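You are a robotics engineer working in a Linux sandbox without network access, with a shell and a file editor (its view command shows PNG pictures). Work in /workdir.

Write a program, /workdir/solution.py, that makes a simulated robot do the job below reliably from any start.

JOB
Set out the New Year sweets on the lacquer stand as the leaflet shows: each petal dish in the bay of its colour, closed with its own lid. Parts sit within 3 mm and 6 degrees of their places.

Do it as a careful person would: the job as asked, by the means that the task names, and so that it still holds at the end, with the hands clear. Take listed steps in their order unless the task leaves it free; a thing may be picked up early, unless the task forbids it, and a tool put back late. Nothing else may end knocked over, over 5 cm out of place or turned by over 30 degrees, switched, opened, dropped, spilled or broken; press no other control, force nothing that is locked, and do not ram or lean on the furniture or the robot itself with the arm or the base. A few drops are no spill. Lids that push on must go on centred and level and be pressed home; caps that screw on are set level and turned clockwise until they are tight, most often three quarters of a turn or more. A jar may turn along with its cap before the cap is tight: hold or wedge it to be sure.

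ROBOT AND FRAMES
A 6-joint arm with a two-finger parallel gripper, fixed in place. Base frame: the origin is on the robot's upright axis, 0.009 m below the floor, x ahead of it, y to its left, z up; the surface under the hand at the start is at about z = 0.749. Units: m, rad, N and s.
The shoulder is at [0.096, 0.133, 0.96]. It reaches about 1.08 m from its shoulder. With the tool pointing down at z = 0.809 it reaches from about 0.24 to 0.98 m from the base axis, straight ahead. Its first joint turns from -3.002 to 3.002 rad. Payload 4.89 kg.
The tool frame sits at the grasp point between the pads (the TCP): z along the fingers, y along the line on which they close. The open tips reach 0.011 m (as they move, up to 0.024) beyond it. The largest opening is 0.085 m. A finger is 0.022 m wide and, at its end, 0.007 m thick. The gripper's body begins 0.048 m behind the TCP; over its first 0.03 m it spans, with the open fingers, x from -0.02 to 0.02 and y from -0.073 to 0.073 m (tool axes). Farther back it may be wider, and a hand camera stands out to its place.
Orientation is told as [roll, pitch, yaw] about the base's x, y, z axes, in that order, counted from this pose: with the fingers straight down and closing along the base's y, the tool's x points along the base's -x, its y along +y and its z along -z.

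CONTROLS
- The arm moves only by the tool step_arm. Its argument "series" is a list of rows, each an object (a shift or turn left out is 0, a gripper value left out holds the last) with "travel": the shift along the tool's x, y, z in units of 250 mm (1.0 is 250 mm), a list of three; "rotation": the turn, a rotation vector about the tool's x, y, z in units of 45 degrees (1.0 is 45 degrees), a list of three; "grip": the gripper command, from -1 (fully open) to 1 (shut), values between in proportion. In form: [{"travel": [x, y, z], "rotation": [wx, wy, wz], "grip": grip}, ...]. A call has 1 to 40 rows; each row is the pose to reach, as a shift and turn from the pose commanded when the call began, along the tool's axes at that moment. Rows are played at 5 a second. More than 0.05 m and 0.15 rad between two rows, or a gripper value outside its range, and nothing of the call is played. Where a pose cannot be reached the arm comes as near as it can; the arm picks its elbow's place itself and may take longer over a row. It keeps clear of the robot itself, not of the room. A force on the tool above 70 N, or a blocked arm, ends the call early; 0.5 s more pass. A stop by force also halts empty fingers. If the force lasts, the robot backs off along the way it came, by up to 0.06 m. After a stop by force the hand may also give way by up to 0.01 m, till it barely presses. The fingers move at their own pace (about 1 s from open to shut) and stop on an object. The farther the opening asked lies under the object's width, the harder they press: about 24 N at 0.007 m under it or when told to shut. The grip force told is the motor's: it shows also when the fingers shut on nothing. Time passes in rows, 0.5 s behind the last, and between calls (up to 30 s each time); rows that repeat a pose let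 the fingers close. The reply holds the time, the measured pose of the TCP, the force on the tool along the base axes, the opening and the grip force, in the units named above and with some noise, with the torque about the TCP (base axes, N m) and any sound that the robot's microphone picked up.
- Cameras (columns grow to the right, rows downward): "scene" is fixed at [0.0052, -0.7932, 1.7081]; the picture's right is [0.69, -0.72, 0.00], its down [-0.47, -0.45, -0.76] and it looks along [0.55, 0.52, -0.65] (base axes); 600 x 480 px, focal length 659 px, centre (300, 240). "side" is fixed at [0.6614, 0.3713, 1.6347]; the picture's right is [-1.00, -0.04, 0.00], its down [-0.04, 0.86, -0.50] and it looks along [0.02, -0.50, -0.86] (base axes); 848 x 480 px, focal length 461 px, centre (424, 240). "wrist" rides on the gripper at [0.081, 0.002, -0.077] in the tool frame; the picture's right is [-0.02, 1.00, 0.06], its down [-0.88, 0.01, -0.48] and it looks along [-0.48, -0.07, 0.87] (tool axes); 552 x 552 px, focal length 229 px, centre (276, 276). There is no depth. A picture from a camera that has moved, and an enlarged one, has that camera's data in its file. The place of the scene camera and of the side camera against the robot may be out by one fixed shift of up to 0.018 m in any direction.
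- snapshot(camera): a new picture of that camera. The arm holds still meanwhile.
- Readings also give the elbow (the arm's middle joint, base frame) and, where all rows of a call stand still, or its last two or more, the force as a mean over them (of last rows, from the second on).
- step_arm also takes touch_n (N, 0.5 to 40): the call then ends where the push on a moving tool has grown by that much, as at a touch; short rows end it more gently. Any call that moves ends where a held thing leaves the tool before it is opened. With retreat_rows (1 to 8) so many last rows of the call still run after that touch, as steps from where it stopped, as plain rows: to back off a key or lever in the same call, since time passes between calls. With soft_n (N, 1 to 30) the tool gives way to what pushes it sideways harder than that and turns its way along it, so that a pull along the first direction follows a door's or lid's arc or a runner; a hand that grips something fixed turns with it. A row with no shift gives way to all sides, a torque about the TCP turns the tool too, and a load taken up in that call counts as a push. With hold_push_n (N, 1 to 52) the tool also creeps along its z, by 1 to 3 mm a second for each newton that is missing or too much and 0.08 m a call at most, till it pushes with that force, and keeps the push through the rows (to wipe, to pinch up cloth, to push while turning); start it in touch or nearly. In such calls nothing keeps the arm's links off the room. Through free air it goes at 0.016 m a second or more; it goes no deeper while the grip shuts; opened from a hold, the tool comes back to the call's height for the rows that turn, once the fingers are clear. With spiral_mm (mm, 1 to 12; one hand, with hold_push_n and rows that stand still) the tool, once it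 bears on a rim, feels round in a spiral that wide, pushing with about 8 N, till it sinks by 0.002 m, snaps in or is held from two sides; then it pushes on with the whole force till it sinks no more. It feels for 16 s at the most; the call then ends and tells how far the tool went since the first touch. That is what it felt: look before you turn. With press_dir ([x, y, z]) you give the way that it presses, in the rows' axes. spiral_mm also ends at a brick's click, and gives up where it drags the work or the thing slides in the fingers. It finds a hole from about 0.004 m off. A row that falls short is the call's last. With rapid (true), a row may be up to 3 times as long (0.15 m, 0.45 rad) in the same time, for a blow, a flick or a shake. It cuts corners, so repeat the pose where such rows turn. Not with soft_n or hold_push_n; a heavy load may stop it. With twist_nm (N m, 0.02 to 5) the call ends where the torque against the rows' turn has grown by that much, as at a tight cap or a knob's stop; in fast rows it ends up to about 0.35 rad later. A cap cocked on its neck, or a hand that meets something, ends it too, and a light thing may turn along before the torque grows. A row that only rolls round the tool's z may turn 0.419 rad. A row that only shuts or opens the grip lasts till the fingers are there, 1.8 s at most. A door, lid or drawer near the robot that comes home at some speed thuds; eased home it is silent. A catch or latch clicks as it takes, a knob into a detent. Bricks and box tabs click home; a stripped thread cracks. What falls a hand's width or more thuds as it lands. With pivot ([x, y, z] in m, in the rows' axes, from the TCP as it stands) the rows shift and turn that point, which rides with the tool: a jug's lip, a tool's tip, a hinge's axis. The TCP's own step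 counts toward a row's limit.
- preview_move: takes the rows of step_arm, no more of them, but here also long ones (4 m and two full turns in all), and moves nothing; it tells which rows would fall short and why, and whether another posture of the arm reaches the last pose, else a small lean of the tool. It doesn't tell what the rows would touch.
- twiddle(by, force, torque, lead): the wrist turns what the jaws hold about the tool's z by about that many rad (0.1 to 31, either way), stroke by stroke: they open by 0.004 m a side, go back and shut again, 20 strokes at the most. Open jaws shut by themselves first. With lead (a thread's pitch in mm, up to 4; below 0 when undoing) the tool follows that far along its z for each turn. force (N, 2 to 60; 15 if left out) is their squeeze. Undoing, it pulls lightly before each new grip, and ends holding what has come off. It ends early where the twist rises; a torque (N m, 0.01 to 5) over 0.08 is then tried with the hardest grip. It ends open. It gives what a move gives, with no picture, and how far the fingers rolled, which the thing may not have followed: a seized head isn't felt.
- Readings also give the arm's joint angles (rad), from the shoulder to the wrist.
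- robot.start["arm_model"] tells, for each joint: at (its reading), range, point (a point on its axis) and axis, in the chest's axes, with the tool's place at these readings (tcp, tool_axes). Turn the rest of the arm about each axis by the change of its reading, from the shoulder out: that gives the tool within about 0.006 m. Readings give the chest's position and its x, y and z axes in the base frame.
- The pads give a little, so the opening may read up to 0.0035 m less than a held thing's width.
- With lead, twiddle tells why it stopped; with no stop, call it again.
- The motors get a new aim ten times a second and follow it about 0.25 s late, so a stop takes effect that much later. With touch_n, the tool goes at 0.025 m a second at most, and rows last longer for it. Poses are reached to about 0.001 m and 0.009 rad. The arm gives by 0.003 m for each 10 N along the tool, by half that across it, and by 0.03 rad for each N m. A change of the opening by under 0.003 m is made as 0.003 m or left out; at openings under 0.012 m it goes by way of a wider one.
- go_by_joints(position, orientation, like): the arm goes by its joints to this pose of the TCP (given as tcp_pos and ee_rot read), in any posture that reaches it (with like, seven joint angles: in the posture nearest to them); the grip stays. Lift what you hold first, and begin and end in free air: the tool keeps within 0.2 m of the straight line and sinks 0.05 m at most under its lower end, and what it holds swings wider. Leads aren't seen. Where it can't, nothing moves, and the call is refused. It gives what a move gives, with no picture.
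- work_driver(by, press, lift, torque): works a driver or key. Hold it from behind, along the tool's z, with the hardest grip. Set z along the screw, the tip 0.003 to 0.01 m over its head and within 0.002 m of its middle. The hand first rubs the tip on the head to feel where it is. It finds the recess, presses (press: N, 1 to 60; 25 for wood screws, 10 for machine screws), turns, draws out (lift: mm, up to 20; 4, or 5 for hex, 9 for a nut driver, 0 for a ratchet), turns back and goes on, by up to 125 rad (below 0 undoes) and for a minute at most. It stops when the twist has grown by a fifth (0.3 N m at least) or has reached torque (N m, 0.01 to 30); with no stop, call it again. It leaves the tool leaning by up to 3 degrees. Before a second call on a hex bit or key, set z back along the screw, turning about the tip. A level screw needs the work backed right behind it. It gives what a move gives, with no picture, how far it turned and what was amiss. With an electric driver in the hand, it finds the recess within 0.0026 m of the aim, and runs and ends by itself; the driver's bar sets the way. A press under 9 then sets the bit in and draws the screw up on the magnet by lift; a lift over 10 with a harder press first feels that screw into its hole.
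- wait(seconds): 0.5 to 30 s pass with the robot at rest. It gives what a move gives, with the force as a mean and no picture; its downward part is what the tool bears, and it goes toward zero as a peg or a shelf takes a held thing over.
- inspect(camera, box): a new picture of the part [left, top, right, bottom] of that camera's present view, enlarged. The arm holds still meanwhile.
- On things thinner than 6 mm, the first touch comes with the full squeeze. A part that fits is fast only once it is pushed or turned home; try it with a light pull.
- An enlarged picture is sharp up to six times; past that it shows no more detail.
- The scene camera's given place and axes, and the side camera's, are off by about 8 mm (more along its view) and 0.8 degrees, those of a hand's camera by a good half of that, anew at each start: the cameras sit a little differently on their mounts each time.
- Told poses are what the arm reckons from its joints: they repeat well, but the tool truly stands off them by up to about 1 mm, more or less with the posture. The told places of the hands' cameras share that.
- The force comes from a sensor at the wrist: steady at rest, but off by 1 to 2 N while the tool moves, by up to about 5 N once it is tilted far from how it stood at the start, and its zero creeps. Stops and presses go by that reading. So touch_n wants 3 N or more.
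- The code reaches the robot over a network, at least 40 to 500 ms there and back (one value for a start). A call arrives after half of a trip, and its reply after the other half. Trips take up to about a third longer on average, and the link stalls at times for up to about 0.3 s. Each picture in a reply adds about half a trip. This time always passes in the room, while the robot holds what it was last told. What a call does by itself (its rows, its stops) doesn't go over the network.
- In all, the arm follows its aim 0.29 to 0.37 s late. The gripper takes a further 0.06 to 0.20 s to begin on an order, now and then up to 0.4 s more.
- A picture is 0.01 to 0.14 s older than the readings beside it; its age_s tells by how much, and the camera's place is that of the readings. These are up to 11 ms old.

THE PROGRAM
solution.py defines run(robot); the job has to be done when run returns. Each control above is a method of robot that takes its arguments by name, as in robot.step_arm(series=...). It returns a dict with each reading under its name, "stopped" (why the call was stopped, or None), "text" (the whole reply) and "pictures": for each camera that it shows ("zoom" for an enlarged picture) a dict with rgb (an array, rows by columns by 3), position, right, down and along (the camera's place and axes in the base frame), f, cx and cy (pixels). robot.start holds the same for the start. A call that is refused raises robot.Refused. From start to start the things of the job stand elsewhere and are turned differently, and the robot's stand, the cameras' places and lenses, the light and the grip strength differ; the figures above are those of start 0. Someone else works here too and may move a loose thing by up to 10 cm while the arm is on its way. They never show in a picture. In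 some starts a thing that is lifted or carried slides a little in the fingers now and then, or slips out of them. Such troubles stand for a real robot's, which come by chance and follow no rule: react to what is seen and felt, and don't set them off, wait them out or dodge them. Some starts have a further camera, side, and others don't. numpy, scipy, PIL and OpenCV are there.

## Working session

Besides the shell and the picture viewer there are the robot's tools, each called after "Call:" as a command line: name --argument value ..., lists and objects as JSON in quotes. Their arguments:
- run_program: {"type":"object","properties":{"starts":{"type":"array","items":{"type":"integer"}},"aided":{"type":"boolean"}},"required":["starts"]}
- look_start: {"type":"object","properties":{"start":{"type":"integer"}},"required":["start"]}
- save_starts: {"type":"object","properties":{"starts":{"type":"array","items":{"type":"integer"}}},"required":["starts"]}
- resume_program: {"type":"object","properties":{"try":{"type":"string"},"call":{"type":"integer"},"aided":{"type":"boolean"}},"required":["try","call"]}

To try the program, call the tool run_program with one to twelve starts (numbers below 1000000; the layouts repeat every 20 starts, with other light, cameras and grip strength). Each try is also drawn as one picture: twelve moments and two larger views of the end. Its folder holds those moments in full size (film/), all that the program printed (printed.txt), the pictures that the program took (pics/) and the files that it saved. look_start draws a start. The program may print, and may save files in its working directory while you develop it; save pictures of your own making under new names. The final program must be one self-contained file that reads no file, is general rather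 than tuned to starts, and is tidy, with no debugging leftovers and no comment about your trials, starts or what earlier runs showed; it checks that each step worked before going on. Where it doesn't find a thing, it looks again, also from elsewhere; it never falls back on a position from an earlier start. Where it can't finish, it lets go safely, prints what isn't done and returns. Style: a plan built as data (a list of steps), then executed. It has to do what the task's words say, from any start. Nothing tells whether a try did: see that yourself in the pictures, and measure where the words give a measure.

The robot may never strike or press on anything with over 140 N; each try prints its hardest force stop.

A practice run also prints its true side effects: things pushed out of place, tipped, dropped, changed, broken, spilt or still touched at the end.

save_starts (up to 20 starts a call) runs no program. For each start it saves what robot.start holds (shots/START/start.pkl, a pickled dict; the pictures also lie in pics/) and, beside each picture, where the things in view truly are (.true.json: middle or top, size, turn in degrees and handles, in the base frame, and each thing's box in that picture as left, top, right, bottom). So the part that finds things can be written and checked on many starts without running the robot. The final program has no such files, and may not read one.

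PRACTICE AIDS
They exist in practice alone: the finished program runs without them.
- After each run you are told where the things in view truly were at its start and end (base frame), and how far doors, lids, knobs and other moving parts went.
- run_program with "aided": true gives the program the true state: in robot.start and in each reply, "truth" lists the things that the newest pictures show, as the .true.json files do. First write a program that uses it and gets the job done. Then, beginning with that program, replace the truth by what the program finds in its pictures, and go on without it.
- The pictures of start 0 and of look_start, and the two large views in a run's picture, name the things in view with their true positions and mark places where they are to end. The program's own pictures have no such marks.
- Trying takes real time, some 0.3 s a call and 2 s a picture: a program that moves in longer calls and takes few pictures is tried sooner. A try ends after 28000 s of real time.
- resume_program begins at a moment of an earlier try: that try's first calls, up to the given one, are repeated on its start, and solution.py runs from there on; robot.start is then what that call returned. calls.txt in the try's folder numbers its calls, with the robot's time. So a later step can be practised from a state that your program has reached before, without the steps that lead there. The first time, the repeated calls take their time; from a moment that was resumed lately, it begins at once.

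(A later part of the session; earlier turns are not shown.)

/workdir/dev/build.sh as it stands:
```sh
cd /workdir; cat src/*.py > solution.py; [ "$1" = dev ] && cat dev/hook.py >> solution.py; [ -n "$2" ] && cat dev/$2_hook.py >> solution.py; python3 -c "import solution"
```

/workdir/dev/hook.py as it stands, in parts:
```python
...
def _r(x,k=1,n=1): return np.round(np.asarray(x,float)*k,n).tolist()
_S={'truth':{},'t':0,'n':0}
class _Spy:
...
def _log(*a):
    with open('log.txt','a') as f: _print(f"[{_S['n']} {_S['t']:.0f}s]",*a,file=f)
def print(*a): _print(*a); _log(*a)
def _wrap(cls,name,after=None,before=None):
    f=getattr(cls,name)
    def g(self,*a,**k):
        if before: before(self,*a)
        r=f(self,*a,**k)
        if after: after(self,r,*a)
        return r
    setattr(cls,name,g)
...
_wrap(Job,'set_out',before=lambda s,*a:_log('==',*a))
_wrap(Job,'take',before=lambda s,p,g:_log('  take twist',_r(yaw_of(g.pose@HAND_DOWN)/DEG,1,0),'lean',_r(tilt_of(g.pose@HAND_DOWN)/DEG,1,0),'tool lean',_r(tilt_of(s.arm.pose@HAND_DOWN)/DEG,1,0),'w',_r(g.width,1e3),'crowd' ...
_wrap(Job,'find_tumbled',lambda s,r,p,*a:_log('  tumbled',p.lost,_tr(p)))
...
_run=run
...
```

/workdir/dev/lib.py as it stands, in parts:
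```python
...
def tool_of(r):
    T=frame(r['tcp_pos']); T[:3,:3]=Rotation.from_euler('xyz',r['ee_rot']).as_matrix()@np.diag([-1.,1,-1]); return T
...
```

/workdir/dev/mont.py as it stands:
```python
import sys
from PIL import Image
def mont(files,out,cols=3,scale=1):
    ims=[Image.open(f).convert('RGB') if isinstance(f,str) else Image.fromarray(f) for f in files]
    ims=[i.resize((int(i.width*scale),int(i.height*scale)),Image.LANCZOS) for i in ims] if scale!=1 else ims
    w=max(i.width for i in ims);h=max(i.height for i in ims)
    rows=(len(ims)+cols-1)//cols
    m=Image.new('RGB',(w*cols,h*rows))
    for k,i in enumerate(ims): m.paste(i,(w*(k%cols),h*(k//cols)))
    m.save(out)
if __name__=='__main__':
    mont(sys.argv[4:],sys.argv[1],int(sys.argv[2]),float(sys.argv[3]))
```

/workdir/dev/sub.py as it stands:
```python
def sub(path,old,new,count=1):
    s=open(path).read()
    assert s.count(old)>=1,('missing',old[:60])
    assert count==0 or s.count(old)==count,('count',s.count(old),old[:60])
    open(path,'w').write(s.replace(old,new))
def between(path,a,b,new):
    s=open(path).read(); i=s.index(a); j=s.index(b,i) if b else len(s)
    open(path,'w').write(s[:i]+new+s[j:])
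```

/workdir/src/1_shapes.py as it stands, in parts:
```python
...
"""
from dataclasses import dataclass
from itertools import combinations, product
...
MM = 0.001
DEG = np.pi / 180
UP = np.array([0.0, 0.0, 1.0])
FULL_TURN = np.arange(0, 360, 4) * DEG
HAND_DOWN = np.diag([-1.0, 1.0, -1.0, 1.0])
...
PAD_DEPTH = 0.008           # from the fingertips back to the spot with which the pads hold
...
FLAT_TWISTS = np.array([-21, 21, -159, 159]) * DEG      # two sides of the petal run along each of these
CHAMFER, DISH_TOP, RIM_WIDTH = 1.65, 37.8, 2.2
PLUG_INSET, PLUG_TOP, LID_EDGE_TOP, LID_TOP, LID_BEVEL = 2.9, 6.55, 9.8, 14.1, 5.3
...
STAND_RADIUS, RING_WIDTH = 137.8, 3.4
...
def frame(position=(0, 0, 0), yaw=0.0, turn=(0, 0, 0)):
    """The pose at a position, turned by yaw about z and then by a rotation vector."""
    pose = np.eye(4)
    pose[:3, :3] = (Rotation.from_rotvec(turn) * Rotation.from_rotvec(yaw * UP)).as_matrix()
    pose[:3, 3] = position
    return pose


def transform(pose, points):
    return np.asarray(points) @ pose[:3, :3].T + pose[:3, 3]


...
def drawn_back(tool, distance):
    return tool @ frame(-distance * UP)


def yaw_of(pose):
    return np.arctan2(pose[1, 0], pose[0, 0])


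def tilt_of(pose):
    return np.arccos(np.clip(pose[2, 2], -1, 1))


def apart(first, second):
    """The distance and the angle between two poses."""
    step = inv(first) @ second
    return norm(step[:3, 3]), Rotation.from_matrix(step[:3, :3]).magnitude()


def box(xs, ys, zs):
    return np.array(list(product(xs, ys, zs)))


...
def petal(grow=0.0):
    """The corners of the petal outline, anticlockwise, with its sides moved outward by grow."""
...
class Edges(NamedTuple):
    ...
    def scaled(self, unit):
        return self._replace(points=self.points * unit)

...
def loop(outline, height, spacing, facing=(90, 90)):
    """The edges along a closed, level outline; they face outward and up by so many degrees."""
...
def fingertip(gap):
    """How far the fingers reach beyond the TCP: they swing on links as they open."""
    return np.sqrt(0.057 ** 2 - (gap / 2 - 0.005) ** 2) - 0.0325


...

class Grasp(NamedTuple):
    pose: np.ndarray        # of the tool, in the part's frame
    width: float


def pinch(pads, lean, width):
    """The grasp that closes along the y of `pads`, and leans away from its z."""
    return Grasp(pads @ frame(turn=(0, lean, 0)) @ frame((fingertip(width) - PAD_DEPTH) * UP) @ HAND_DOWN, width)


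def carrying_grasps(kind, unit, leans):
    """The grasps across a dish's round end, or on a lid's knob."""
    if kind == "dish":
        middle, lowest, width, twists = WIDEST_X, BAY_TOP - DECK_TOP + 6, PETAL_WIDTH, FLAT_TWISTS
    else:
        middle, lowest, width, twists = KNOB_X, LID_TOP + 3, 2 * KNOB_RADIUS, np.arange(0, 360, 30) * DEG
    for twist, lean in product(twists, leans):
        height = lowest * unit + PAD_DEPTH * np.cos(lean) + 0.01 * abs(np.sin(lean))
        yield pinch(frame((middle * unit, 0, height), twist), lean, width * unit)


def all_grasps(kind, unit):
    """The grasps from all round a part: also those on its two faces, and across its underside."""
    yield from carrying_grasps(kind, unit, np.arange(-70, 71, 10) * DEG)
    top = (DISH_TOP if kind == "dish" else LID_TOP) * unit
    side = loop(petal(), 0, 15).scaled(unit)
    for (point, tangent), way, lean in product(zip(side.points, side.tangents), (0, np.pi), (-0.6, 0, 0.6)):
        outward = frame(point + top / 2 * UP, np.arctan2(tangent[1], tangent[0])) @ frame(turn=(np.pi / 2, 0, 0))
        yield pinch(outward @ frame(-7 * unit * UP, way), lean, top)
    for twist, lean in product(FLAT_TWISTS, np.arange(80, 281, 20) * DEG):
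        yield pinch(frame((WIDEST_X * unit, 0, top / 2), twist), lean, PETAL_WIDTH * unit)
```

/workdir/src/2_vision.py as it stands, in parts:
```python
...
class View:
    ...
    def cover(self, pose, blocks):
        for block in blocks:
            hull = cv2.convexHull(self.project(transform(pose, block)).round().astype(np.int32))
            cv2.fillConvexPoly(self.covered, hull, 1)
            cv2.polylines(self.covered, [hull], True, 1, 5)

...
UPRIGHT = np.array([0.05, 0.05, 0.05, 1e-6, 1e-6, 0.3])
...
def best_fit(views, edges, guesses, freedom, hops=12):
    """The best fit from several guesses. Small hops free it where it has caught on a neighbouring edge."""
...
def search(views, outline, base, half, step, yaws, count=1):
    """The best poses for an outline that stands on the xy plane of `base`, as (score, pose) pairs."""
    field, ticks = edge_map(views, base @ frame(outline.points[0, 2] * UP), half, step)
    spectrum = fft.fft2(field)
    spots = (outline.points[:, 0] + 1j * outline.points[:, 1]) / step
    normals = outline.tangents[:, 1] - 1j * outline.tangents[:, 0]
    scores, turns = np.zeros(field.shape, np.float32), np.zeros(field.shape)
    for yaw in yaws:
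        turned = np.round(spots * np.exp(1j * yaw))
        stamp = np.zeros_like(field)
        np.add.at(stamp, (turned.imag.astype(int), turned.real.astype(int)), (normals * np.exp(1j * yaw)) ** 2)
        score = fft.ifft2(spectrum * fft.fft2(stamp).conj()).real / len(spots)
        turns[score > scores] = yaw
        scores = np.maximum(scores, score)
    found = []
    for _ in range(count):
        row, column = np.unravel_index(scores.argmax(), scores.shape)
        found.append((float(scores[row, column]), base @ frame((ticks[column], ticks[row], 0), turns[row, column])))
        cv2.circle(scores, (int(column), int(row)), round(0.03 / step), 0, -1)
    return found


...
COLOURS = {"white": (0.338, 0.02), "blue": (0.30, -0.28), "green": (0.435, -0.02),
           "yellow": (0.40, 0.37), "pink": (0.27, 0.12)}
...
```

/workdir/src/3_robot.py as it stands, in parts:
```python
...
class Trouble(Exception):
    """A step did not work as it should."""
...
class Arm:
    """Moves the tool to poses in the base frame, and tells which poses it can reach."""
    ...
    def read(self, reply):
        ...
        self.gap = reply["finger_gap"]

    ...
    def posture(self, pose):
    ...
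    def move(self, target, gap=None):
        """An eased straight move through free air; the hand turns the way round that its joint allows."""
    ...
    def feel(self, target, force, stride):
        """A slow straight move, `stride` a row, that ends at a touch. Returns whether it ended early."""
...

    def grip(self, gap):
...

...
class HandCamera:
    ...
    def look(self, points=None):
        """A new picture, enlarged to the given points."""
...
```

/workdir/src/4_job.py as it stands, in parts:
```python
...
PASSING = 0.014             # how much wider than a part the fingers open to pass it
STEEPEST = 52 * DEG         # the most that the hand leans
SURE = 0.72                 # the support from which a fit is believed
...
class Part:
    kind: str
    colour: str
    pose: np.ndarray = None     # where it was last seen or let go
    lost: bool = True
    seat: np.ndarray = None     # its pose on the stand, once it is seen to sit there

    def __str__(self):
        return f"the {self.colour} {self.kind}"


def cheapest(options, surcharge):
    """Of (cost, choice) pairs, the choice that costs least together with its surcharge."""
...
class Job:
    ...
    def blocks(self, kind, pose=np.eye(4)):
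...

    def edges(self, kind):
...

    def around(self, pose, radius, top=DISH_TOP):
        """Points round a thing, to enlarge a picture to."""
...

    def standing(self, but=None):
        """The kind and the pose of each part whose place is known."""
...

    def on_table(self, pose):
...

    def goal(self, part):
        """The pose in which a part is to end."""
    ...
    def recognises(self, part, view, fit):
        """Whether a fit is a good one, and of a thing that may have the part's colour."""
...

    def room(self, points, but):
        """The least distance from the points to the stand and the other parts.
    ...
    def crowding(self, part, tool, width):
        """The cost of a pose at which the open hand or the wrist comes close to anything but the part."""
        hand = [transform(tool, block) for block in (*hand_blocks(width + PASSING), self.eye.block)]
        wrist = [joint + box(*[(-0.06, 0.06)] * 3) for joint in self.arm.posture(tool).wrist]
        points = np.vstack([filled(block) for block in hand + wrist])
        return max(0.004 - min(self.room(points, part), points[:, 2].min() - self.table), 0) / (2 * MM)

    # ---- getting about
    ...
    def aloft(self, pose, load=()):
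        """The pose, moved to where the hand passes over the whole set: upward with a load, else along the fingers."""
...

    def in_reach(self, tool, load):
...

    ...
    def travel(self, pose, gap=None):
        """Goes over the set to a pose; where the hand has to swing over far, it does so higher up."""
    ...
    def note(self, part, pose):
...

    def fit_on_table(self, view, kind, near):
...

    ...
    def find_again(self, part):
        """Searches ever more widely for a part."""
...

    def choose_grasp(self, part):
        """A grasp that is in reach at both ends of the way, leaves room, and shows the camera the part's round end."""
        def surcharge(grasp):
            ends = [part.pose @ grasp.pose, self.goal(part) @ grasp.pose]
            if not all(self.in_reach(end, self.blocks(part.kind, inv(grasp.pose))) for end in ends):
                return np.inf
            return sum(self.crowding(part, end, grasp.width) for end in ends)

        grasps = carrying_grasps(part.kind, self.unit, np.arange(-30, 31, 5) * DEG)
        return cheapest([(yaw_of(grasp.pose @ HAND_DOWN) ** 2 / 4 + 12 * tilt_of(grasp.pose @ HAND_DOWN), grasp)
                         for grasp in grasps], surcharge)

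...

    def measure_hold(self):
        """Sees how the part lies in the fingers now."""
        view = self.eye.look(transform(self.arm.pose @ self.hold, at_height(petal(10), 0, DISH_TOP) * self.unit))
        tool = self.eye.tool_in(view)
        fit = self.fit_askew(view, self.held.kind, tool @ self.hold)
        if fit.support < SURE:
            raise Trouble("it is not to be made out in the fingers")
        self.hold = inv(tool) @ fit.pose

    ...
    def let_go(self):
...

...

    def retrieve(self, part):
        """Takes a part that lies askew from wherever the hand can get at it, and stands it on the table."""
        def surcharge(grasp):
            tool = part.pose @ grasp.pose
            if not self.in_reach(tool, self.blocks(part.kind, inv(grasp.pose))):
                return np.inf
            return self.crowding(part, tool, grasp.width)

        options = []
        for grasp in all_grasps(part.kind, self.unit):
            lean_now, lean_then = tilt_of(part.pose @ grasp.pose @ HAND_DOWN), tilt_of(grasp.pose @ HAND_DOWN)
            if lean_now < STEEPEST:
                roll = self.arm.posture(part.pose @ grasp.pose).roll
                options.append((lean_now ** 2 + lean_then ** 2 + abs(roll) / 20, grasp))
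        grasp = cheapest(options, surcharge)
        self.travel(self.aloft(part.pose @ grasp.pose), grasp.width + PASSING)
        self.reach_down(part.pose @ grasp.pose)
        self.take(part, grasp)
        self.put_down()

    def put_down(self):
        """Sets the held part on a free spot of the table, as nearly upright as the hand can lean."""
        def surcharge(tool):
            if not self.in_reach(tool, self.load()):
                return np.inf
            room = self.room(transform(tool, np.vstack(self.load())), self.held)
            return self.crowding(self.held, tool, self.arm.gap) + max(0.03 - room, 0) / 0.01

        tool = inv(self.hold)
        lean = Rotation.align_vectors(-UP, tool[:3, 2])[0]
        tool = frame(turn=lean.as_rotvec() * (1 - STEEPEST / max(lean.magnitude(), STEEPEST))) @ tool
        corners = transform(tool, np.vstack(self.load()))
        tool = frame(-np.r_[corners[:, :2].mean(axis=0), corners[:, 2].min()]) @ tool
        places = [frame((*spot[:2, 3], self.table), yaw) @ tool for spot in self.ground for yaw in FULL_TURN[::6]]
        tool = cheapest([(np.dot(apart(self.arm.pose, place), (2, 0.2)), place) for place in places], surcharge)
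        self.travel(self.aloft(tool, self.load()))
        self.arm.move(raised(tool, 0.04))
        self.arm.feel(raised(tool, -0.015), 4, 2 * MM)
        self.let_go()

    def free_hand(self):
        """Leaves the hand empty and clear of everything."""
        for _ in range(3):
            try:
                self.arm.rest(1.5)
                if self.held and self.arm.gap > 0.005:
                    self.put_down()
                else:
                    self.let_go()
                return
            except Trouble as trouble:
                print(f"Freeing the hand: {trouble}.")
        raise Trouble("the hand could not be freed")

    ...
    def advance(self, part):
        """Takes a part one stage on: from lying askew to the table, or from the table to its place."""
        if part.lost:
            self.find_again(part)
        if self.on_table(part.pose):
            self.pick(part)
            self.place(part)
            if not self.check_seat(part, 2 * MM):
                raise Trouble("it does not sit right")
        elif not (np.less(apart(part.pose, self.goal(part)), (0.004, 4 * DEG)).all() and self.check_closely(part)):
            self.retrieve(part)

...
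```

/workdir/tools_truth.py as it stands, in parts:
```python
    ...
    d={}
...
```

View /workdir/m.png

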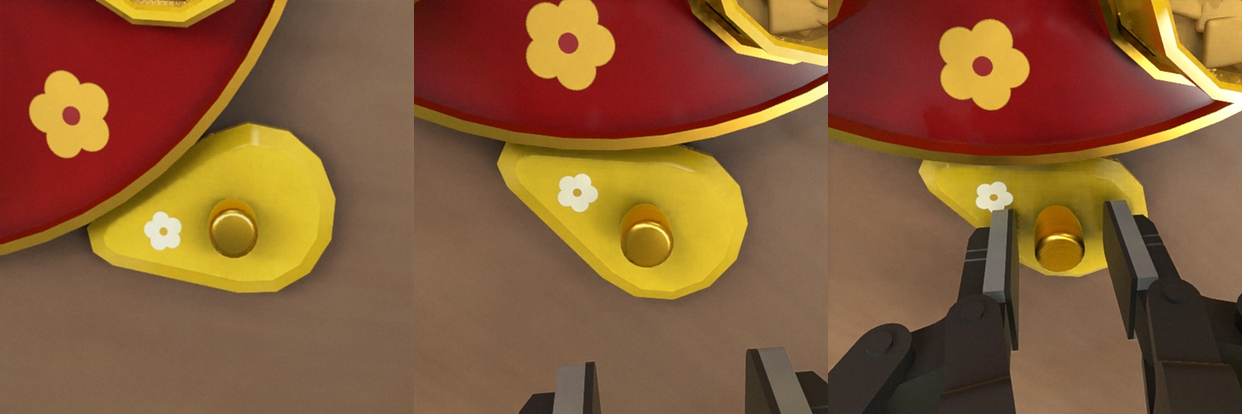

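View /workdir/m2.png

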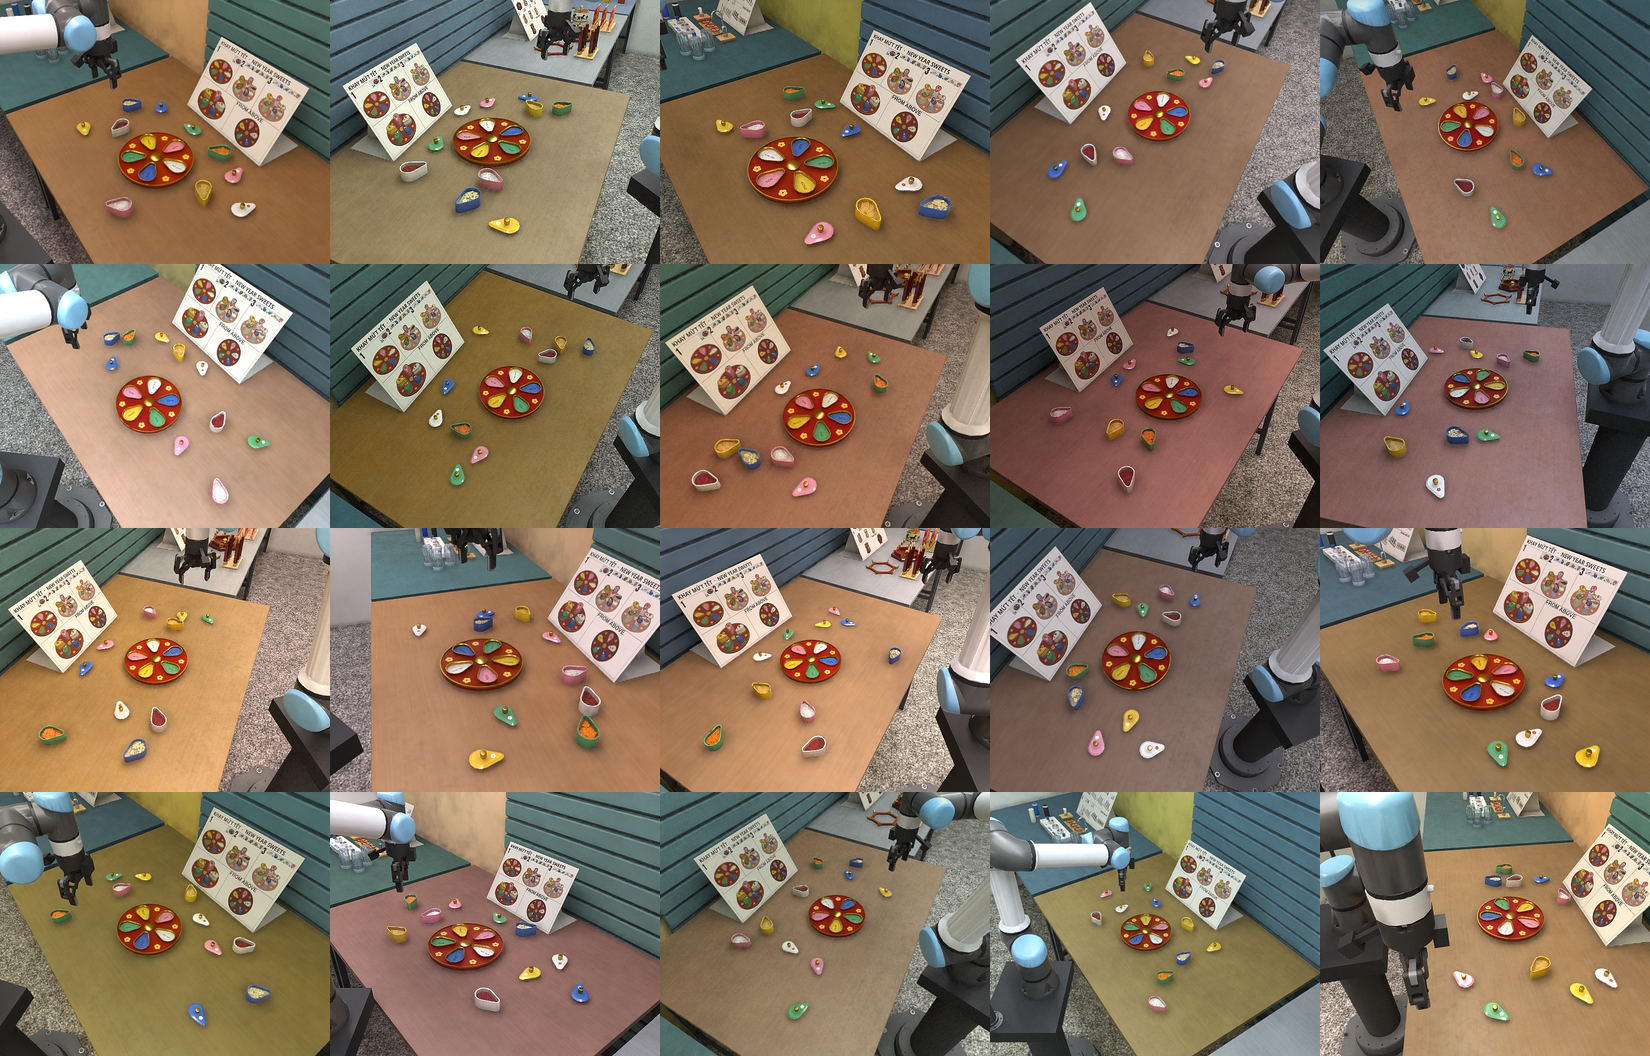

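```bash
cd /workdir && PYTHONPATH=dev python3 - <<'E'
from sub import *
J='src/4_job.py'; S='src/1_shapes.py'
sub(S,'''def box(xs, ys, zs):''','''def close(first, second, distance, angle):
    return np.less(apart(first, second), (distance, angle)).all()


def box(xs, ys, zs):''')
between(S,'class Grasp(NamedTuple):','def carrying_grasps','''class Grasp(NamedTuple):
    pose: np.ndarray        # of the tool, in the part's frame
    width: float            # of what the fingers have to pass
    hold: np.ndarray        # the part's pose in the tool frame, once the pads have turned it square


def pinch(pads, lean, width, skew=0.0):
    """The grasp that closes along the y of `pads`, or askew of it, and leans away from its z."""
    pads, tool = pads @ frame(turn=(0, lean, 0)), frame((fingertip(width) - PAD_DEPTH) * UP) @ HAND_DOWN
    return Grasp(pads @ frame(turn=(skew, 0, 0)) @ tool,
                 (width + 2 * PAD_DEPTH * abs(np.sin(skew))) / np.cos(skew), inv(pads @ tool))


''')
between(S,'def all_grasps','    for twist, lean in product(FLAT_TWISTS, np.arange(80','''def all_grasps(kind, unit):
    """The grasps from all round a part: also those on its two faces, and across its underside."""
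    yield from carrying_grasps(kind, unit, np.arange(-70, 71, 10) * DEG)
    top, skews = (DISH_TOP * unit, [0]) if kind == "dish" else (LID_TOP * unit, np.arange(-36, 37, 18) * DEG)
    side = loop(petal(), 0, 15).scaled(unit)
    for point, tangent in zip(side.points, side.tangents):
        outward = frame(point + top / 2 * UP, np.arctan2(tangent[1], tangent[0])) @ frame(turn=(np.pi / 2, 0, 0))
        for way, lean, skew in product((0, np.pi), (-0.6, 0, 0.6), skews):
            yield pinch(outward @ frame(-7 * unit * UP, way), lean, top, skew)
''')
sub(S,'from dataclasses import dataclass','from dataclasses import dataclass, field')
sub('src/2_vision.py','field, ticks = edge_map','cells, ticks = edge_map')
sub('src/2_vision.py','fft.fft2(field)','fft.fft2(cells)')
sub('src/2_vision.py','np.zeros(field.shape, np.float32), np.zeros(field.shape)','np.zeros(cells.shape, np.float32), np.zeros(cells.shape)')
sub('src/2_vision.py','np.zeros_like(field)','np.zeros_like(cells)')
sub(J,'''once it is seen to sit there
''','''once it is seen to sit there
    tried: list = field(default_factory=list)       # the grasps that the hand has set out to take it by
''')
sub(J,'''        return max(0.004 - min(self.room(points, part), points[:, 2].min() - self.table), 0) / (2 * MM)
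''','''        if points[:, 2].min() < self.table + 2 * MM:
            return np.inf
        return max(0.004 - self.room(points, part), 0) / (2 * MM)
''')
between(J,'    def choose_grasp(self, part):','    def measure_hold','''    def drawbacks(self, part, grasp, poses):
        """The cost of a grasp on a part in these poses: for reach, for lack of room, and for having been tried."""
        tools = [pose @ grasp.pose for pose in poses]
        if not all(self.in_reach(tool, self.blocks(part.kind, grasp.hold)) for tool in tools):
            return np.inf
        repeats = sum(close(grasp.pose, other.pose, 0.012, 15 * DEG) for other in part.tried)
        return repeats / 2 + sum(self.crowding(part, tool, grasp.width) for tool in tools)

    def choose_grasp(self, part):
        """A grasp that suits both ends of the way; best is an upright hand with its camera over the pointed end."""
        options = [(yaw_of(grasp.pose @ HAND_DOWN) ** 2 / 4 + 12 * tilt_of(grasp.pose @ HAND_DOWN), grasp)
                   for grasp in carrying_grasps(part.kind, self.unit, np.arange(-30, 31, 5) * DEG)]
        return cheapest(options, lambda grasp: self.drawbacks(part, grasp, (part.pose, self.goal(part))))

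    def sight(self, part):
        """Measures a part on the table from where the hand is; returns whether it lay as expected."""
        view = self.eye.look(self.around(part.pose, 58))
        for kind, pose in [("stand", self.stand), *self.standing(part)]:
            view.cover(pose, self.blocks(kind))
        fit = best_fit([view], self.edges(part.kind), [frame(part.pose[:3, 3], yaw_of(part.pose))], UPRIGHT)
        if fit.support < 0.85:
            fit = max(fit, self.fit_on_table(view, part.kind, part.pose[:3, 3]), key=lambda found: found.support)
        if not (self.recognises(part, view, fit) and self.on_table(fit.pose)):
            raise Trouble("it is not where it was")
        as_expected = close(part.pose, fit.pose, 0.006, 5 * DEG)
        self.note(part, fit.pose)
        return as_expected

    def hover(self, part, grasp):
        part.tried.append(grasp)
        self.travel(self.aloft(part.pose @ grasp.pose), grasp.width + PASSING)

    def reach_down(self, tool):
        self.arm.move(drawn_back(tool, 0.03))
        if self.arm.feel(tool, 5, 0.004):
            raise Trouble("the fingers met something on the way down")

    def take(self, part, hold, least_gap):
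        self.arm.grip(0)
        if self.arm.gap < least_gap:
            raise Trouble("the fingers did not close on it")
        self.held, self.hold = part, hold

    def slide_out(self, part):
        """Draws a held part, still on the table, clear of the stand's overhanging rim."""
        rays = (transform(part.pose, self.edges(part.kind).points) - self.stand[:3, 3]) * [1, 1, 0]
        nearest = min(rays, key=norm)
        gap = norm(nearest) - STAND_RADIUS * self.unit
        if gap < 0.005:
            self.arm.feel(frame(nearest / norm(nearest) * (0.01 - gap) + MM * UP) @ self.arm.pose, 8, 2 * MM)

    def pick(self, part):
        for _ in range(4):
            grasp = self.choose_grasp(part)
            self.hover(part, grasp)
            if self.sight(part):
                break
        else:
            raise Trouble("it does not stay in one place")
        self.reach_down(part.pose @ grasp.pose)
        if not self.sight(part):
            raise Trouble("it moved as the hand came down")
        if apart(self.arm.pose, part.pose @ grasp.pose)[0] > 1.5 * MM:
            self.arm.feel(part.pose @ grasp.pose, 5, MM)
        self.take(part, inv(self.arm.pose) @ part.pose, grasp.width - 0.005)
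        self.slide_out(part)
        self.measure_hold()

''')
between(J,'    def retrieve(self, part):','    def put_down','''    def retrieve(self, part):
        """Takes a part that lies askew from wherever the hand can get at it, and stands it on the table."""
        options = []
        for grasp in all_grasps(part.kind, self.unit):
            lean_now, lean_then = tilt_of(part.pose @ grasp.pose @ HAND_DOWN), tilt_of(HAND_DOWN @ grasp.hold)
            if lean_now < STEEPEST:
                skew, roll = tilt_of(grasp.hold @ grasp.pose), self.arm.posture(part.pose @ grasp.pose).roll
                options.append((lean_now ** 2 + lean_then ** 2 + 6 * skew ** 2 + abs(roll) / 20, grasp))
        grasp = cheapest(options, lambda option: self.drawbacks(part, option, [part.pose]))
        self.hover(part, grasp)
        self.reach_down(part.pose @ grasp.pose)
        self.take(part, grasp.hold, EMPTY_GAP)
        self.put_down()

''')
sub(J,'self.held and self.arm.gap > 0.005','self.held and self.arm.gap > EMPTY_GAP')
sub(J,'''STEEPEST = 52''','''EMPTY_GAP = 0.005           # fingers that shut farther than this hold nothing
STEEPEST = 52''')
sub(J,'np.less(apart(part.pose, self.goal(part)), (0.004, 4 * DEG)).all()','close(part.pose, self.goal(part), 0.004, 4 * DEG)')
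sub('dev/hook.py',"_wrap(Job,'take',before=lambda s,p,g:_log('  take twist'","_wrap(Job,'take',lambda s,r,*a:_log('  took gap',s.arm.gap))\n_wrap(Job,'hover',lambda s,r,p,g:_log('  hover skew',_r(tilt_of(g.hold@g.pose)/DEG,1,0),'twist'")
E
python3 - <<'E'
exec(open('/workdir/dev/lib.py').read())
# which end is the camera over at twist 0?
g=list(carrying_grasps('lid',MM,[0]))[0]
print(transform(g.pose,[[0.081,0,-0.077]]))
print(len(list(all_grasps('lid',MM))))
E
```

```text
[[-0.0737      0.          0.11853119]]
734
```

```bash
cd /workdir && cat > dev/flip_hook.py <<'E'

# ---- practice: lay parts upside down / on their side, then right them
def _flip(s,kind,colour,limit):
    global STEEPEST
    p=s.parts[kind,colour]; rng=np.random.default_rng(int(p.pose[0,3]*1e6))
    try:
        if kind=='lid':
            gs=[g for g in carrying_grasps('lid',s.unit,[45*DEG]) if abs(g.pose[0,2])<.1]
        else: gs=list(carrying_grasps('dish',s.unit,[0]))
        g=cheapest([(0,g) for g in gs],lambda g:(lambda c:c if c<1.1 else np.inf)(s.drawbacks(p,g,[p.pose])))
        tool=(frame(turn=(0,70*DEG,0)) if kind=='lid' else frame(turn=(rng.choice([-1,1])*66*DEG,0,0)))@HAND_DOWN
        load=s.blocks(kind,g.hold); c=transform(tool,np.vstack(load))
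        tool=frame(-np.r_[c[:,:2].mean(0),c[:,2].min()-(.004 if kind=='lid' else .02)])@tool
        places=[frame((*q[:2,3],s.table),y)@tool for q in s.ground for y in FULL_TURN[::4]]
        ok=lambda t:0 if s.in_reach(t,load) and s.room(transform(t,np.vstack(load)),p)>.03 and s.crowding(p,t,g.width)==0 else np.inf
        tool=cheapest([(rng.random(),t) for t in places],ok)
    except Trouble: return
    try:
        s.hover(p,g); s.reach_down(p.pose@g.pose); s.take(p,g.hold,.005)
        s.travel(s.aloft(tool,load)); s.arm.move(tool); s.let_go(); p.tried=[]
    except Trouble as t: print('flip failed',t); s.free_hand(); p.lost=True
    _S['limit']=limit
    for i in range(5):
        try:
            s.find_again(p)
            if s.on_table(p.pose): print('  upright',p,i); return
            s.retrieve(p)
        except Trouble as t: print('  trouble',t); s.free_hand(); p.lost=True
    print('  FAILED',p)
_dr=Job.drawbacks
def _draw(s,p,g,poses):
    if tilt_of(p.pose)>1.9 and tilt_of(p.pose@g.pose@HAND_DOWN)>_S['limit']*DEG: return np.inf
    return _dr(s,p,g,poses)
Job.drawbacks=_draw
def make_plan():
    C=list(COLOURS)
    return [(Job.find_stand,),(Job.survey,)]+[(_flip,'lid',c,l) for c,l in zip(C,(15,15,30,15,15))]+[(_flip,'dish',c,90) for c in C[:2]]
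_run2=run
def run(robot): _run(_Spy(robot))
E
sh dev/build.sh dev flip
```

```text
(no output)
```

Call:
run_program --starts '[102,104,110,112]' --aided true

```text
start 102: the program ran to its end; ended at 140 s after 84 calls; force stops 0; side effects: none; picture: runs/010_start102/film.png
truly, at the start (base frame, m): lacquer sweets stand middle [0.632, -0.084, 0.75], turned 92.0 degrees; pink petal dish middle [0.633, 0.146, 0.755], turned -26.0 degrees; pink petal lid middle [0.539, -0.315, 0.752], turned -2.0 degrees; yellow petal dish middle [0.673, -0.362, 0.755], turned 81.0 degrees; yellow petal lid middle [0.571, 0.252, 0.752], turned -89.0 degrees; green petal dish middle [0.883, 0.245, 0.755], turned 151.0 degrees; green petal lid middle [0.933, 0.111, 0.752], turned 124.0 degrees; blue petal dish middle [0.822, -0.463, 0.755], turned -34.0 degrees; blue petal lid middle [0.893, -0.068, 0.752], turned 3.0 degrees; white petal dish middle [0.806, 0.095, 0.755], turned 174.0 degrees; white petal lid middle [0.844, -0.361, 0.752], turned -23.0 degrees
truly, at the end (base frame, m): lacquer sweets stand middle [0.632, -0.084, 0.75], turned 92.0 degrees; pink petal dish middle [0.633, 0.146, 0.755], turned -26.0 degrees; pink petal lid middle [0.539, -0.315, 0.752], turned -2.0 degrees; yellow petal dish middle [0.673, -0.362, 0.755], turned 81.0 degrees; yellow petal lid middle [0.571, 0.252, 0.752], turned -89.0 degrees; green petal dish middle [0.883, 0.245, 0.755], turned 151.0 degrees; green petal lid middle [0.933, 0.111, 0.752], turned 124.0 degrees; blue petal dish middle [0.822, -0.463, 0.755], turned -34.0 degrees; blue petal lid middle [0.893, -0.068, 0.752], turned 3.0 degrees; white petal dish middle [0.801, 0.11, 0.755],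 turned 10.0 degrees; white petal lid middle [0.844, -0.361, 0.752], turned -23.0 degrees; leaflet middle [1.07, -0.122, 0.868], turned -96.0 degrees
  upright the white dish 0
Not set out: the white dish, the blue dish, the green dish, the yellow dish, the pink dish, the white lid, the blue lid, the green lid, the yellow lid, the pink lid.

start 104: the program ran to its end; ended at 137 s after 82 calls; force stops 0; side effects: none; picture: runs/010_start104/film.png
truly, at the start (base frame, m): lacquer sweets stand middle [0.504, 0.423, 0.755], turned -33.0 degrees; pink petal dish middle [0.591, 0.659, 0.76], turned -52.0 degrees; pink petal lid middle [0.52, 0.75, 0.758], turned -45.0 degrees; yellow petal dish middle [0.721, 0.51, 0.76], turned -64.0 degrees; yellow petal lid middle [0.269, 0.526, 0.758], turned -164.0 degrees; green petal dish middle [0.739, 0.285, 0.76], turned -57.0 degrees; green petal lid middle [0.704, 0.046, 0.758], turned -53.0 degrees; blue petal dish middle [0.336, 0.743, 0.76], turned -94.0 degrees; blue petal lid middle [0.854, 0.267, 0.758], turned 177.0 degrees; white petal dish middle [0.559, 0.129, 0.76], turned -14.0 degrees; white petal lid middle [0.469, 0.611, 0.758], turned -145.0 degrees
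truly, at the end (base frame, m): lacquer sweets stand middle [0.504, 0.423, 0.755], turned -33.0 degrees; pink petal dish middle [0.591, 0.659, 0.76], turned -52.0 degrees; pink petal lid middle [0.52, 0.75, 0.758], turned -45.0 degrees; yellow petal dish middle [0.721, 0.51, 0.76], turned -64.0 degrees; yellow petal lid middle [0.269, 0.526, 0.758], turned -164.0 degrees; green petal dish middle [0.739, 0.285, 0.76], turned -57.0 degrees; green petal lid middle [0.704, 0.046, 0.758], turned -53.0 degrees; blue petal dish middle [0.336, 0.743, 0.76], turned -94.0 degrees; blue petal lid middle [0.854, 0.267, 0.758], turned 177.0 degrees; white petal dish middle [0.544, 0.11, 0.76], turned -9.0 degrees; white petal lid middle [0.469, 0.611, 0.758], turned -145.0 degrees
  upright the white dish 0
Not set out: the white dish, the blue dish, the green dish, the yellow dish, the pink dish, the white lid, the blue lid, the green lid, the yellow lid, the pink lid.

start 110: the program ran to its end; ended at 210 s after 134 calls; force stops 0; side effects: none; picture: runs/010_start110/film.png
truly, at the start (base frame, m): lacquer sweets stand middle [0.478, 0.449, 0.761], turned -23.0 degrees; pink petal dish middle [0.791, 0.403, 0.766], turned 25.0 degrees; pink petal lid middle [0.622, 0.636, 0.763], turned -69.0 degrees; yellow petal dish middle [0.671, 0.316, 0.766], turned 60.0 degrees; yellow petal lid middle [0.734, 0.263, 0.763], turned -17.0 degrees; green petal dish middle [0.231, 0.835, 0.766], turned 74.0 degrees; green petal lid middle [0.682, 0.152, 0.763], turned 13.0 degrees; blue petal dish middle [0.114, 0.599, 0.766], turned -65.0 degrees; blue petal lid middle [0.509, 0.726, 0.763], turned -24.0 degrees; white petal dish middle [0.203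, 0.509, 0.766], turned -177.0 degrees; white petal lid middle [0.279, 0.618, 0.763], turned -177.0 degrees
truly, at the end (base frame, m): lacquer sweets stand middle [0.478, 0.449, 0.761], turned -23.0 degrees; pink petal dish middle [0.791, 0.403, 0.766], turned 25.0 degrees; pink petal lid middle [0.622, 0.636, 0.763], turned -69.0 degrees; yellow petal dish middle [0.671, 0.316, 0.766], turned 60.0 degrees; yellow petal lid middle [0.734, 0.263, 0.763], turned -17.0 degrees; green petal dish middle [0.231, 0.835, 0.766], turned 74.0 degrees; green petal lid middle [0.682, 0.152, 0.763], turned 13.0 degrees; blue petal dish middle [0.09, 0.595, 0.766], turned 73.0 degrees; blue petal lid middle [0.509, 0.726, 0.763], turned -24.0 degrees; white petal dish middle [0.177, 0.5, 0.766], turned 130.0 degrees; white petal lid middle [0.281, 0.62, 0.763], turned -114.0 degrees
  upright the white lid 0
  upright the white dish 0
  upright the blue dish 0
Not set out: the white dish, the blue dish, the green dish, the yellow dish, the pink dish, the white lid, the blue lid, the green lid, the yellow lid, the pink lid.

start 112: the program ran to its end; ended at 134 s after 79 calls; force stops 0; side effects: none; picture: runs/010_start112/film.png
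truly, at the start (base frame, m): lacquer sweets stand middle [0.46, 0.548, 0.743], turned -50.0 degrees; pink petal dish middle [0.195, 0.562, 0.748], turned -161.0 degrees; pink petal lid middle [0.823, 0.422, 0.745], turned 32.0 degrees; yellow petal dish middle [0.299, 0.727, 0.748], turned -119.0 degrees; yellow petal lid middle [0.711, 0.487, 0.745], turned -84.0 degrees; green petal dish middle [0.108, 0.846, 0.748], turned 167.0 degrees; green petal lid middle [0.642, 0.651, 0.745], turned -5.0 degrees; blue petal dish middle [0.463, 0.203, 0.748], turned -31.0 degrees; blue petal lid middle [0.719, 0.365, 0.745], turned 65.0 degrees; white petal dish middle [0.061, 0.54, 0.748], turned -64.0 degrees; white petal lid middle [0.495, 0.75, 0.745], turned 96.0 degrees
truly, at the end (base frame, m): lacquer sweets stand middle [0.46, 0.548, 0.743], turned -50.0 degrees; pink petal dish middle [0.195, 0.562, 0.748], turned -161.0 degrees; pink petal lid middle [0.823, 0.422, 0.745], turned 32.0 degrees; yellow petal dish middle [0.299, 0.727, 0.748], turned -119.0 degrees; yellow petal lid middle [0.713, 0.487, 0.745], turned -140.0 degrees; green petal dish middle [0.108, 0.846, 0.748], turned 167.0 degrees; green petal lid middle [0.642, 0.651, 0.745], turned -5.0 degrees; blue petal dish middle [0.463, 0.203, 0.748], turned -31.0 degrees; blue petal lid middle [0.719, 0.365, 0.745], turned 65.0 degrees; white petal dish middle [0.061, 0.54, 0.748], turned -64.0 degrees; white petal lid middle [0.495, 0.75, 0.745], turned 96.0 degrees
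  upright the yellow lid 0
Not set out: the white dish, the blue dish, the green dish, the yellow dish, the pink dish, the white lid, the blue lid, the green lid, the yellow lid, the pink lid.
```

```bash
cd /workdir && PYTHONPATH=dev python3 - <<'E'
from sub import *
H='dev/flip_hook.py'
sub(H,"[45*DEG]","[-25*DEG]")
sub(H,"(0,70*DEG,0)","(0,86*DEG,0)")
sub(H,"*66*DEG","*84*DEG")
sub(H,"-(.004 if kind=='lid' else .02)","")
sub(H,"frame((*q[:2,3],s.table),y)@tool for q in s.ground for y in FULL_TURN[::4]","frame((*q[:2,3],s.table+h),y)@tool for q in s.ground for y in FULL_TURN[::4] for h in (.03,.045,.06,.075,.09)")
sub(H,"[(rng.random(),t) for t in places]","[(rng.random()+30*t[2,3],t) for t in places if t[:2,2]@t[:2,3]>.6*norm(t[:2,3])]")
sub(H,"except Trouble: return","except Trouble: print('  skip',p); return")
E
sh dev/build.sh dev flip
```

```text
(no output)
```

Call:
run_program --starts '[104,110,112]' --aided true

```text
start 104: the program ran to its end; ended at 150 s after 86 calls; force stops 0; side effects: none; picture: runs/011_start104/film.png
truly, at the start (base frame, m): lacquer sweets stand middle [0.504, 0.423, 0.755], turned -33.0 degrees; pink petal dish middle [0.591, 0.659, 0.76], turned -52.0 degrees; pink petal lid middle [0.52, 0.75, 0.758], turned -45.0 degrees; yellow petal dish middle [0.721, 0.51, 0.76], turned -64.0 degrees; yellow petal lid middle [0.269, 0.526, 0.758], turned -164.0 degrees; green petal dish middle [0.739, 0.285, 0.76], turned -57.0 degrees; green petal lid middle [0.704, 0.046, 0.758], turned -53.0 degrees; blue petal dish middle [0.336, 0.743, 0.76], turned -94.0 degrees; blue petal lid middle [0.854, 0.267, 0.758], turned 177.0 degrees; white petal dish middle [0.559, 0.129, 0.76], turned -14.0 degrees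; white petal lid middle [0.469, 0.611, 0.758], turned -145.0 degrees
truly, at the end (base frame, m): lacquer sweets stand middle [0.504, 0.423, 0.755], turned -33.0 degrees; pink petal dish middle [0.591, 0.659, 0.76], turned -52.0 degrees; pink petal lid middle [0.52, 0.75, 0.758], turned -45.0 degrees; yellow petal dish middle [0.721, 0.51, 0.76], turned -64.0 degrees; yellow petal lid middle [0.269, 0.526, 0.758], turned -164.0 degrees; green petal dish middle [0.739, 0.285, 0.76], turned -57.0 degrees; green petal lid middle [0.704, 0.046, 0.758], turned -53.0 degrees; blue petal dish middle [0.336, 0.743, 0.76], turned -94.0 degrees; blue petal lid middle [0.854, 0.267, 0.758], turned 177.0 degrees; white petal dish middle [0.558, 0.126, 0.76], turned 46.0 degrees; white petal lid middle [0.469, 0.611, 0.758], turned -145.0 degrees
  skip the white lid
  skip the blue lid
  skip the green lid
  skip the yellow lid
  skip the pink lid
flip failed a move ended early (stopped in row 5: the arm was blocked (forearm on something outside); the commanded pose is now the measured one)
  upright the white dish 0
  skip the blue dish
Not set out: the white dish, the blue dish, the green dish, the yellow dish, the pink dish, the white lid, the blue lid, the green lid, the yellow lid, the pink lid.

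start 110: the program ran to its end; ended at 87 s after 55 calls; force stops 0; side effects: none; picture: runs/011_start110/film.png
truly, at the start (base frame, m): lacquer sweets stand middle [0.478, 0.449, 0.761], turned -23.0 degrees; pink petal dish middle [0.791, 0.403, 0.766], turned 25.0 degrees; pink petal lid middle [0.622, 0.636, 0.763], turned -69.0 degrees; yellow petal dish middle [0.671, 0.316, 0.766], turned 60.0 degrees; yellow petal lid middle [0.734, 0.263, 0.763], turned -17.0 degrees; green petal dish middle [0.231, 0.835, 0.766], turned 74.0 degrees; green petal lid middle [0.682, 0.152, 0.763], turned 13.0 degrees; blue petal dish middle [0.114, 0.599, 0.766], turned -65.0 degrees; blue petal lid middle [0.509, 0.726, 0.763], turned -24.0 degrees; white petal dish middle [0.203, 0.509, 0.766], turned -177.0 degrees; white petal lid middle [0.279, 0.618, 0.763], turned -177.0 degrees
truly, at the end (base frame, m): lacquer sweets stand middle [0.478, 0.449, 0.761], turned -23.0 degrees; pink petal dish middle [0.791, 0.403, 0.766], turned 25.0 degrees; pink petal lid middle [0.622, 0.636, 0.763], turned -69.0 degrees; yellow petal dish middle [0.671, 0.316, 0.766], turned 60.0 degrees; yellow petal lid middle [0.734, 0.263, 0.763], turned -17.0 degrees; green petal dish middle [0.231, 0.835, 0.766], turned 74.0 degrees; green petal lid middle [0.682, 0.152, 0.763], turned 13.0 degrees; blue petal dish middle [0.114, 0.599, 0.766], turned -65.0 degrees; blue petal lid middle [0.509, 0.726, 0.763], turned -24.0 degrees; white petal dish middle [0.203, 0.509, 0.766], turned -177.0 degrees; white petal lid middle [0.279, 0.618, 0.763], turned -177.0 degrees
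  skip the white lid
  skip the blue lid
  skip the green lid
  skip the yellow lid
  skip the pink lid
  skip the white dish
  skip the blue dish
Not set out: the white dish, the blue dish, the green dish, the yellow dish, the pink dish, the white lid, the blue lid, the green lid, the yellow lid, the pink lid.

start 112: the program ran to its end; ended at 93 s after 54 calls; force stops 0; side effects: none; picture: runs/011_start112/film.png
truly, at the start (base frame, m): lacquer sweets stand middle [0.46, 0.548, 0.743], turned -50.0 degrees; pink petal dish middle [0.195, 0.562, 0.748], turned -161.0 degrees; pink petal lid middle [0.823, 0.422, 0.745], turned 32.0 degrees; yellow petal dish middle [0.299, 0.727, 0.748], turned -119.0 degrees; yellow petal lid middle [0.711, 0.487, 0.745], turned -84.0 degrees; green petal dish middle [0.108, 0.846, 0.748], turned 167.0 degrees; green petal lid middle [0.642, 0.651, 0.745], turned -5.0 degrees; blue petal dish middle [0.463, 0.203, 0.748], turned -31.0 degrees; blue petal lid middle [0.719, 0.365, 0.745], turned 65.0 degrees; white petal dish middle [0.061, 0.54, 0.748], turned -64.0 degrees; white petal lid middle [0.495, 0.75, 0.745], turned 96.0 degrees
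truly, at the end (base frame, m): lacquer sweets stand middle [0.46, 0.548, 0.743], turned -50.0 degrees; pink petal dish middle [0.195, 0.562, 0.748], turned -161.0 degrees; pink petal lid middle [0.823, 0.422, 0.745], turned 32.0 degrees; yellow petal dish middle [0.299, 0.727, 0.748], turned -119.0 degrees; yellow petal lid middle [0.711, 0.487, 0.745], turned -84.0 degrees; green petal dish middle [0.108, 0.846, 0.748], turned 167.0 degrees; green petal lid middle [0.642, 0.651, 0.745], turned -5.0 degrees; blue petal dish middle [0.463, 0.203, 0.748], turned -31.0 degrees; blue petal lid middle [0.719, 0.365, 0.745], turned 65.0 degrees; white petal dish middle [0.061, 0.54, 0.748], turned -64.0 degrees; white petal lid middle [0.495, 0.75, 0.745], turned 96.0 degrees
  skip the white lid
  skip the blue lid
  skip the green lid
  skip the yellow lid
  skip the pink lid
  skip the white dish
  skip the blue dish
Not set out: the white dish, the blue dish, the green dish, the yellow dish, the pink dish, the white lid, the blue lid, the green lid, the yellow lid, the pink lid.
```

```bash
cd /workdir && grep -v "fit \|sighting" runs/011_start104/log.txt | cut -c1-200 | tail -12; sed -n 56,72p runs/011_start104/calls.txt | tr '\n' ';'; ls runs/011_start104/film; python3 dev/mont.py m.png 3 0.8 $(ls runs/011_start104/film/*.png | sed -n 8,10p)
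```

```text
[57 93s]   skip the green lid
[57 93s]   skip the yellow lid
[57 93s]   skip the pink lid
[58 98s]   hover skew 0.0 twist -21.0 lean 0.0 tool lean 0.0 w 54.5 crowd 0.0
[61 104s]   took gap 0.054
[66 116s]    stopped: stopped in row 5: the arm was blocked (forearm on something  [1.8, 0.6, -1.8] 0.054
[66 116s] flip failed a move ended early (stopped in row 5: the arm was blocked (forearm on something outside); the commanded pose is now the measured one)
[72 133s]    stopped: stopped in row 20: the force on the tool changed by as much  [1.4, 0.4, -1.8] 0.054
[74 137s]   put down [564.9, 136.0, 840.7] lean 0.0
[86 149s]   upright the white dish 0
[86 149s]   skip the blue dish
[86 149s] Not set out: the white dish, the blue dish, the green dish, the yellow dish, the pink dish, the white lid, the blue lid, the green lid, the yellow lid, the pink lid.
56 93.3 s inspect;57 93.7 s inspect;58 98.2 s step_arm;59 100.0 s step_arm;60 102.3 s step_arm;61 104.3 s step_arm;62 106.1 s step_arm;63 108.0 s step_arm;64 112.1 s step_arm;65 113.9 s step_arm;66 116.3 s step_arm;67 118.5 s wait;68 121.0 s step_arm;69 125.0 s step_arm;70 126.9 s step_arm;71 128.7 s step_arm;72 133.4 s step_arm;00_0s.png
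01_14s.png
02_25s.png
03_38s.png
04_56s.png
05_69s.png
06_82s.png
07_98s.png
08_112s.png
09_125s.png
10_142s.png
11_150s.png
```

View /workdir/m.png

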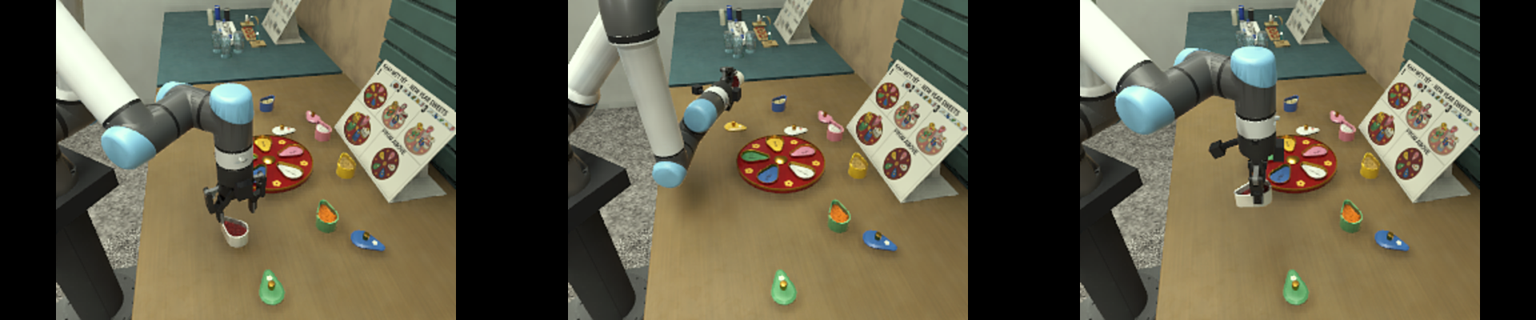

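```bash
cd /workdir && python3 - <<'E'
exec(open('/workdir/dev/lib.py').read())
st=pickle.load(open('shots/4/start.pkl','rb'))
class R: start=st
arm=Arm(R); m=st['arm_model']
print({k:np.round(v,3).tolist() for k,v in m.items()})
print(arm.base,arm.length,arm.side_link,arm.wrist_link,arm.hand_link)
def fk(q):
    T=np.eye(4); P=[]
    for p,a,q0,qq in zip(np.array(m['point']),np.array(m['axis']),m['at'],q):
        P.append(transform(T,p)+st['chest position']); T=T@frame(p,turn=a*(qq-q0))@frame(-p)
    return np.array(P)
for tag,r in pickle.load(open('runs/004_start4/out.pkl','rb'))[:5]:
    if 'joint angles' in r: print(tag,np.round(r['ee_rot'],2),'\n',fk(r['joint angles'])[4:].round(3).tolist(),'\n',arm.posture(tool_of(r)).wrist.round(3).tolist())
    else: print(tag,list(r))
E
```

```text
Traceback (most recent call last):
  File "<stdin>", line 5, in <module>
numpy._core._exceptions._UFuncOutputCastingError: Cannot cast ufunc 'multiply' output from dtype('float64') to dtype('bool') with casting rule 'same_kind'
```

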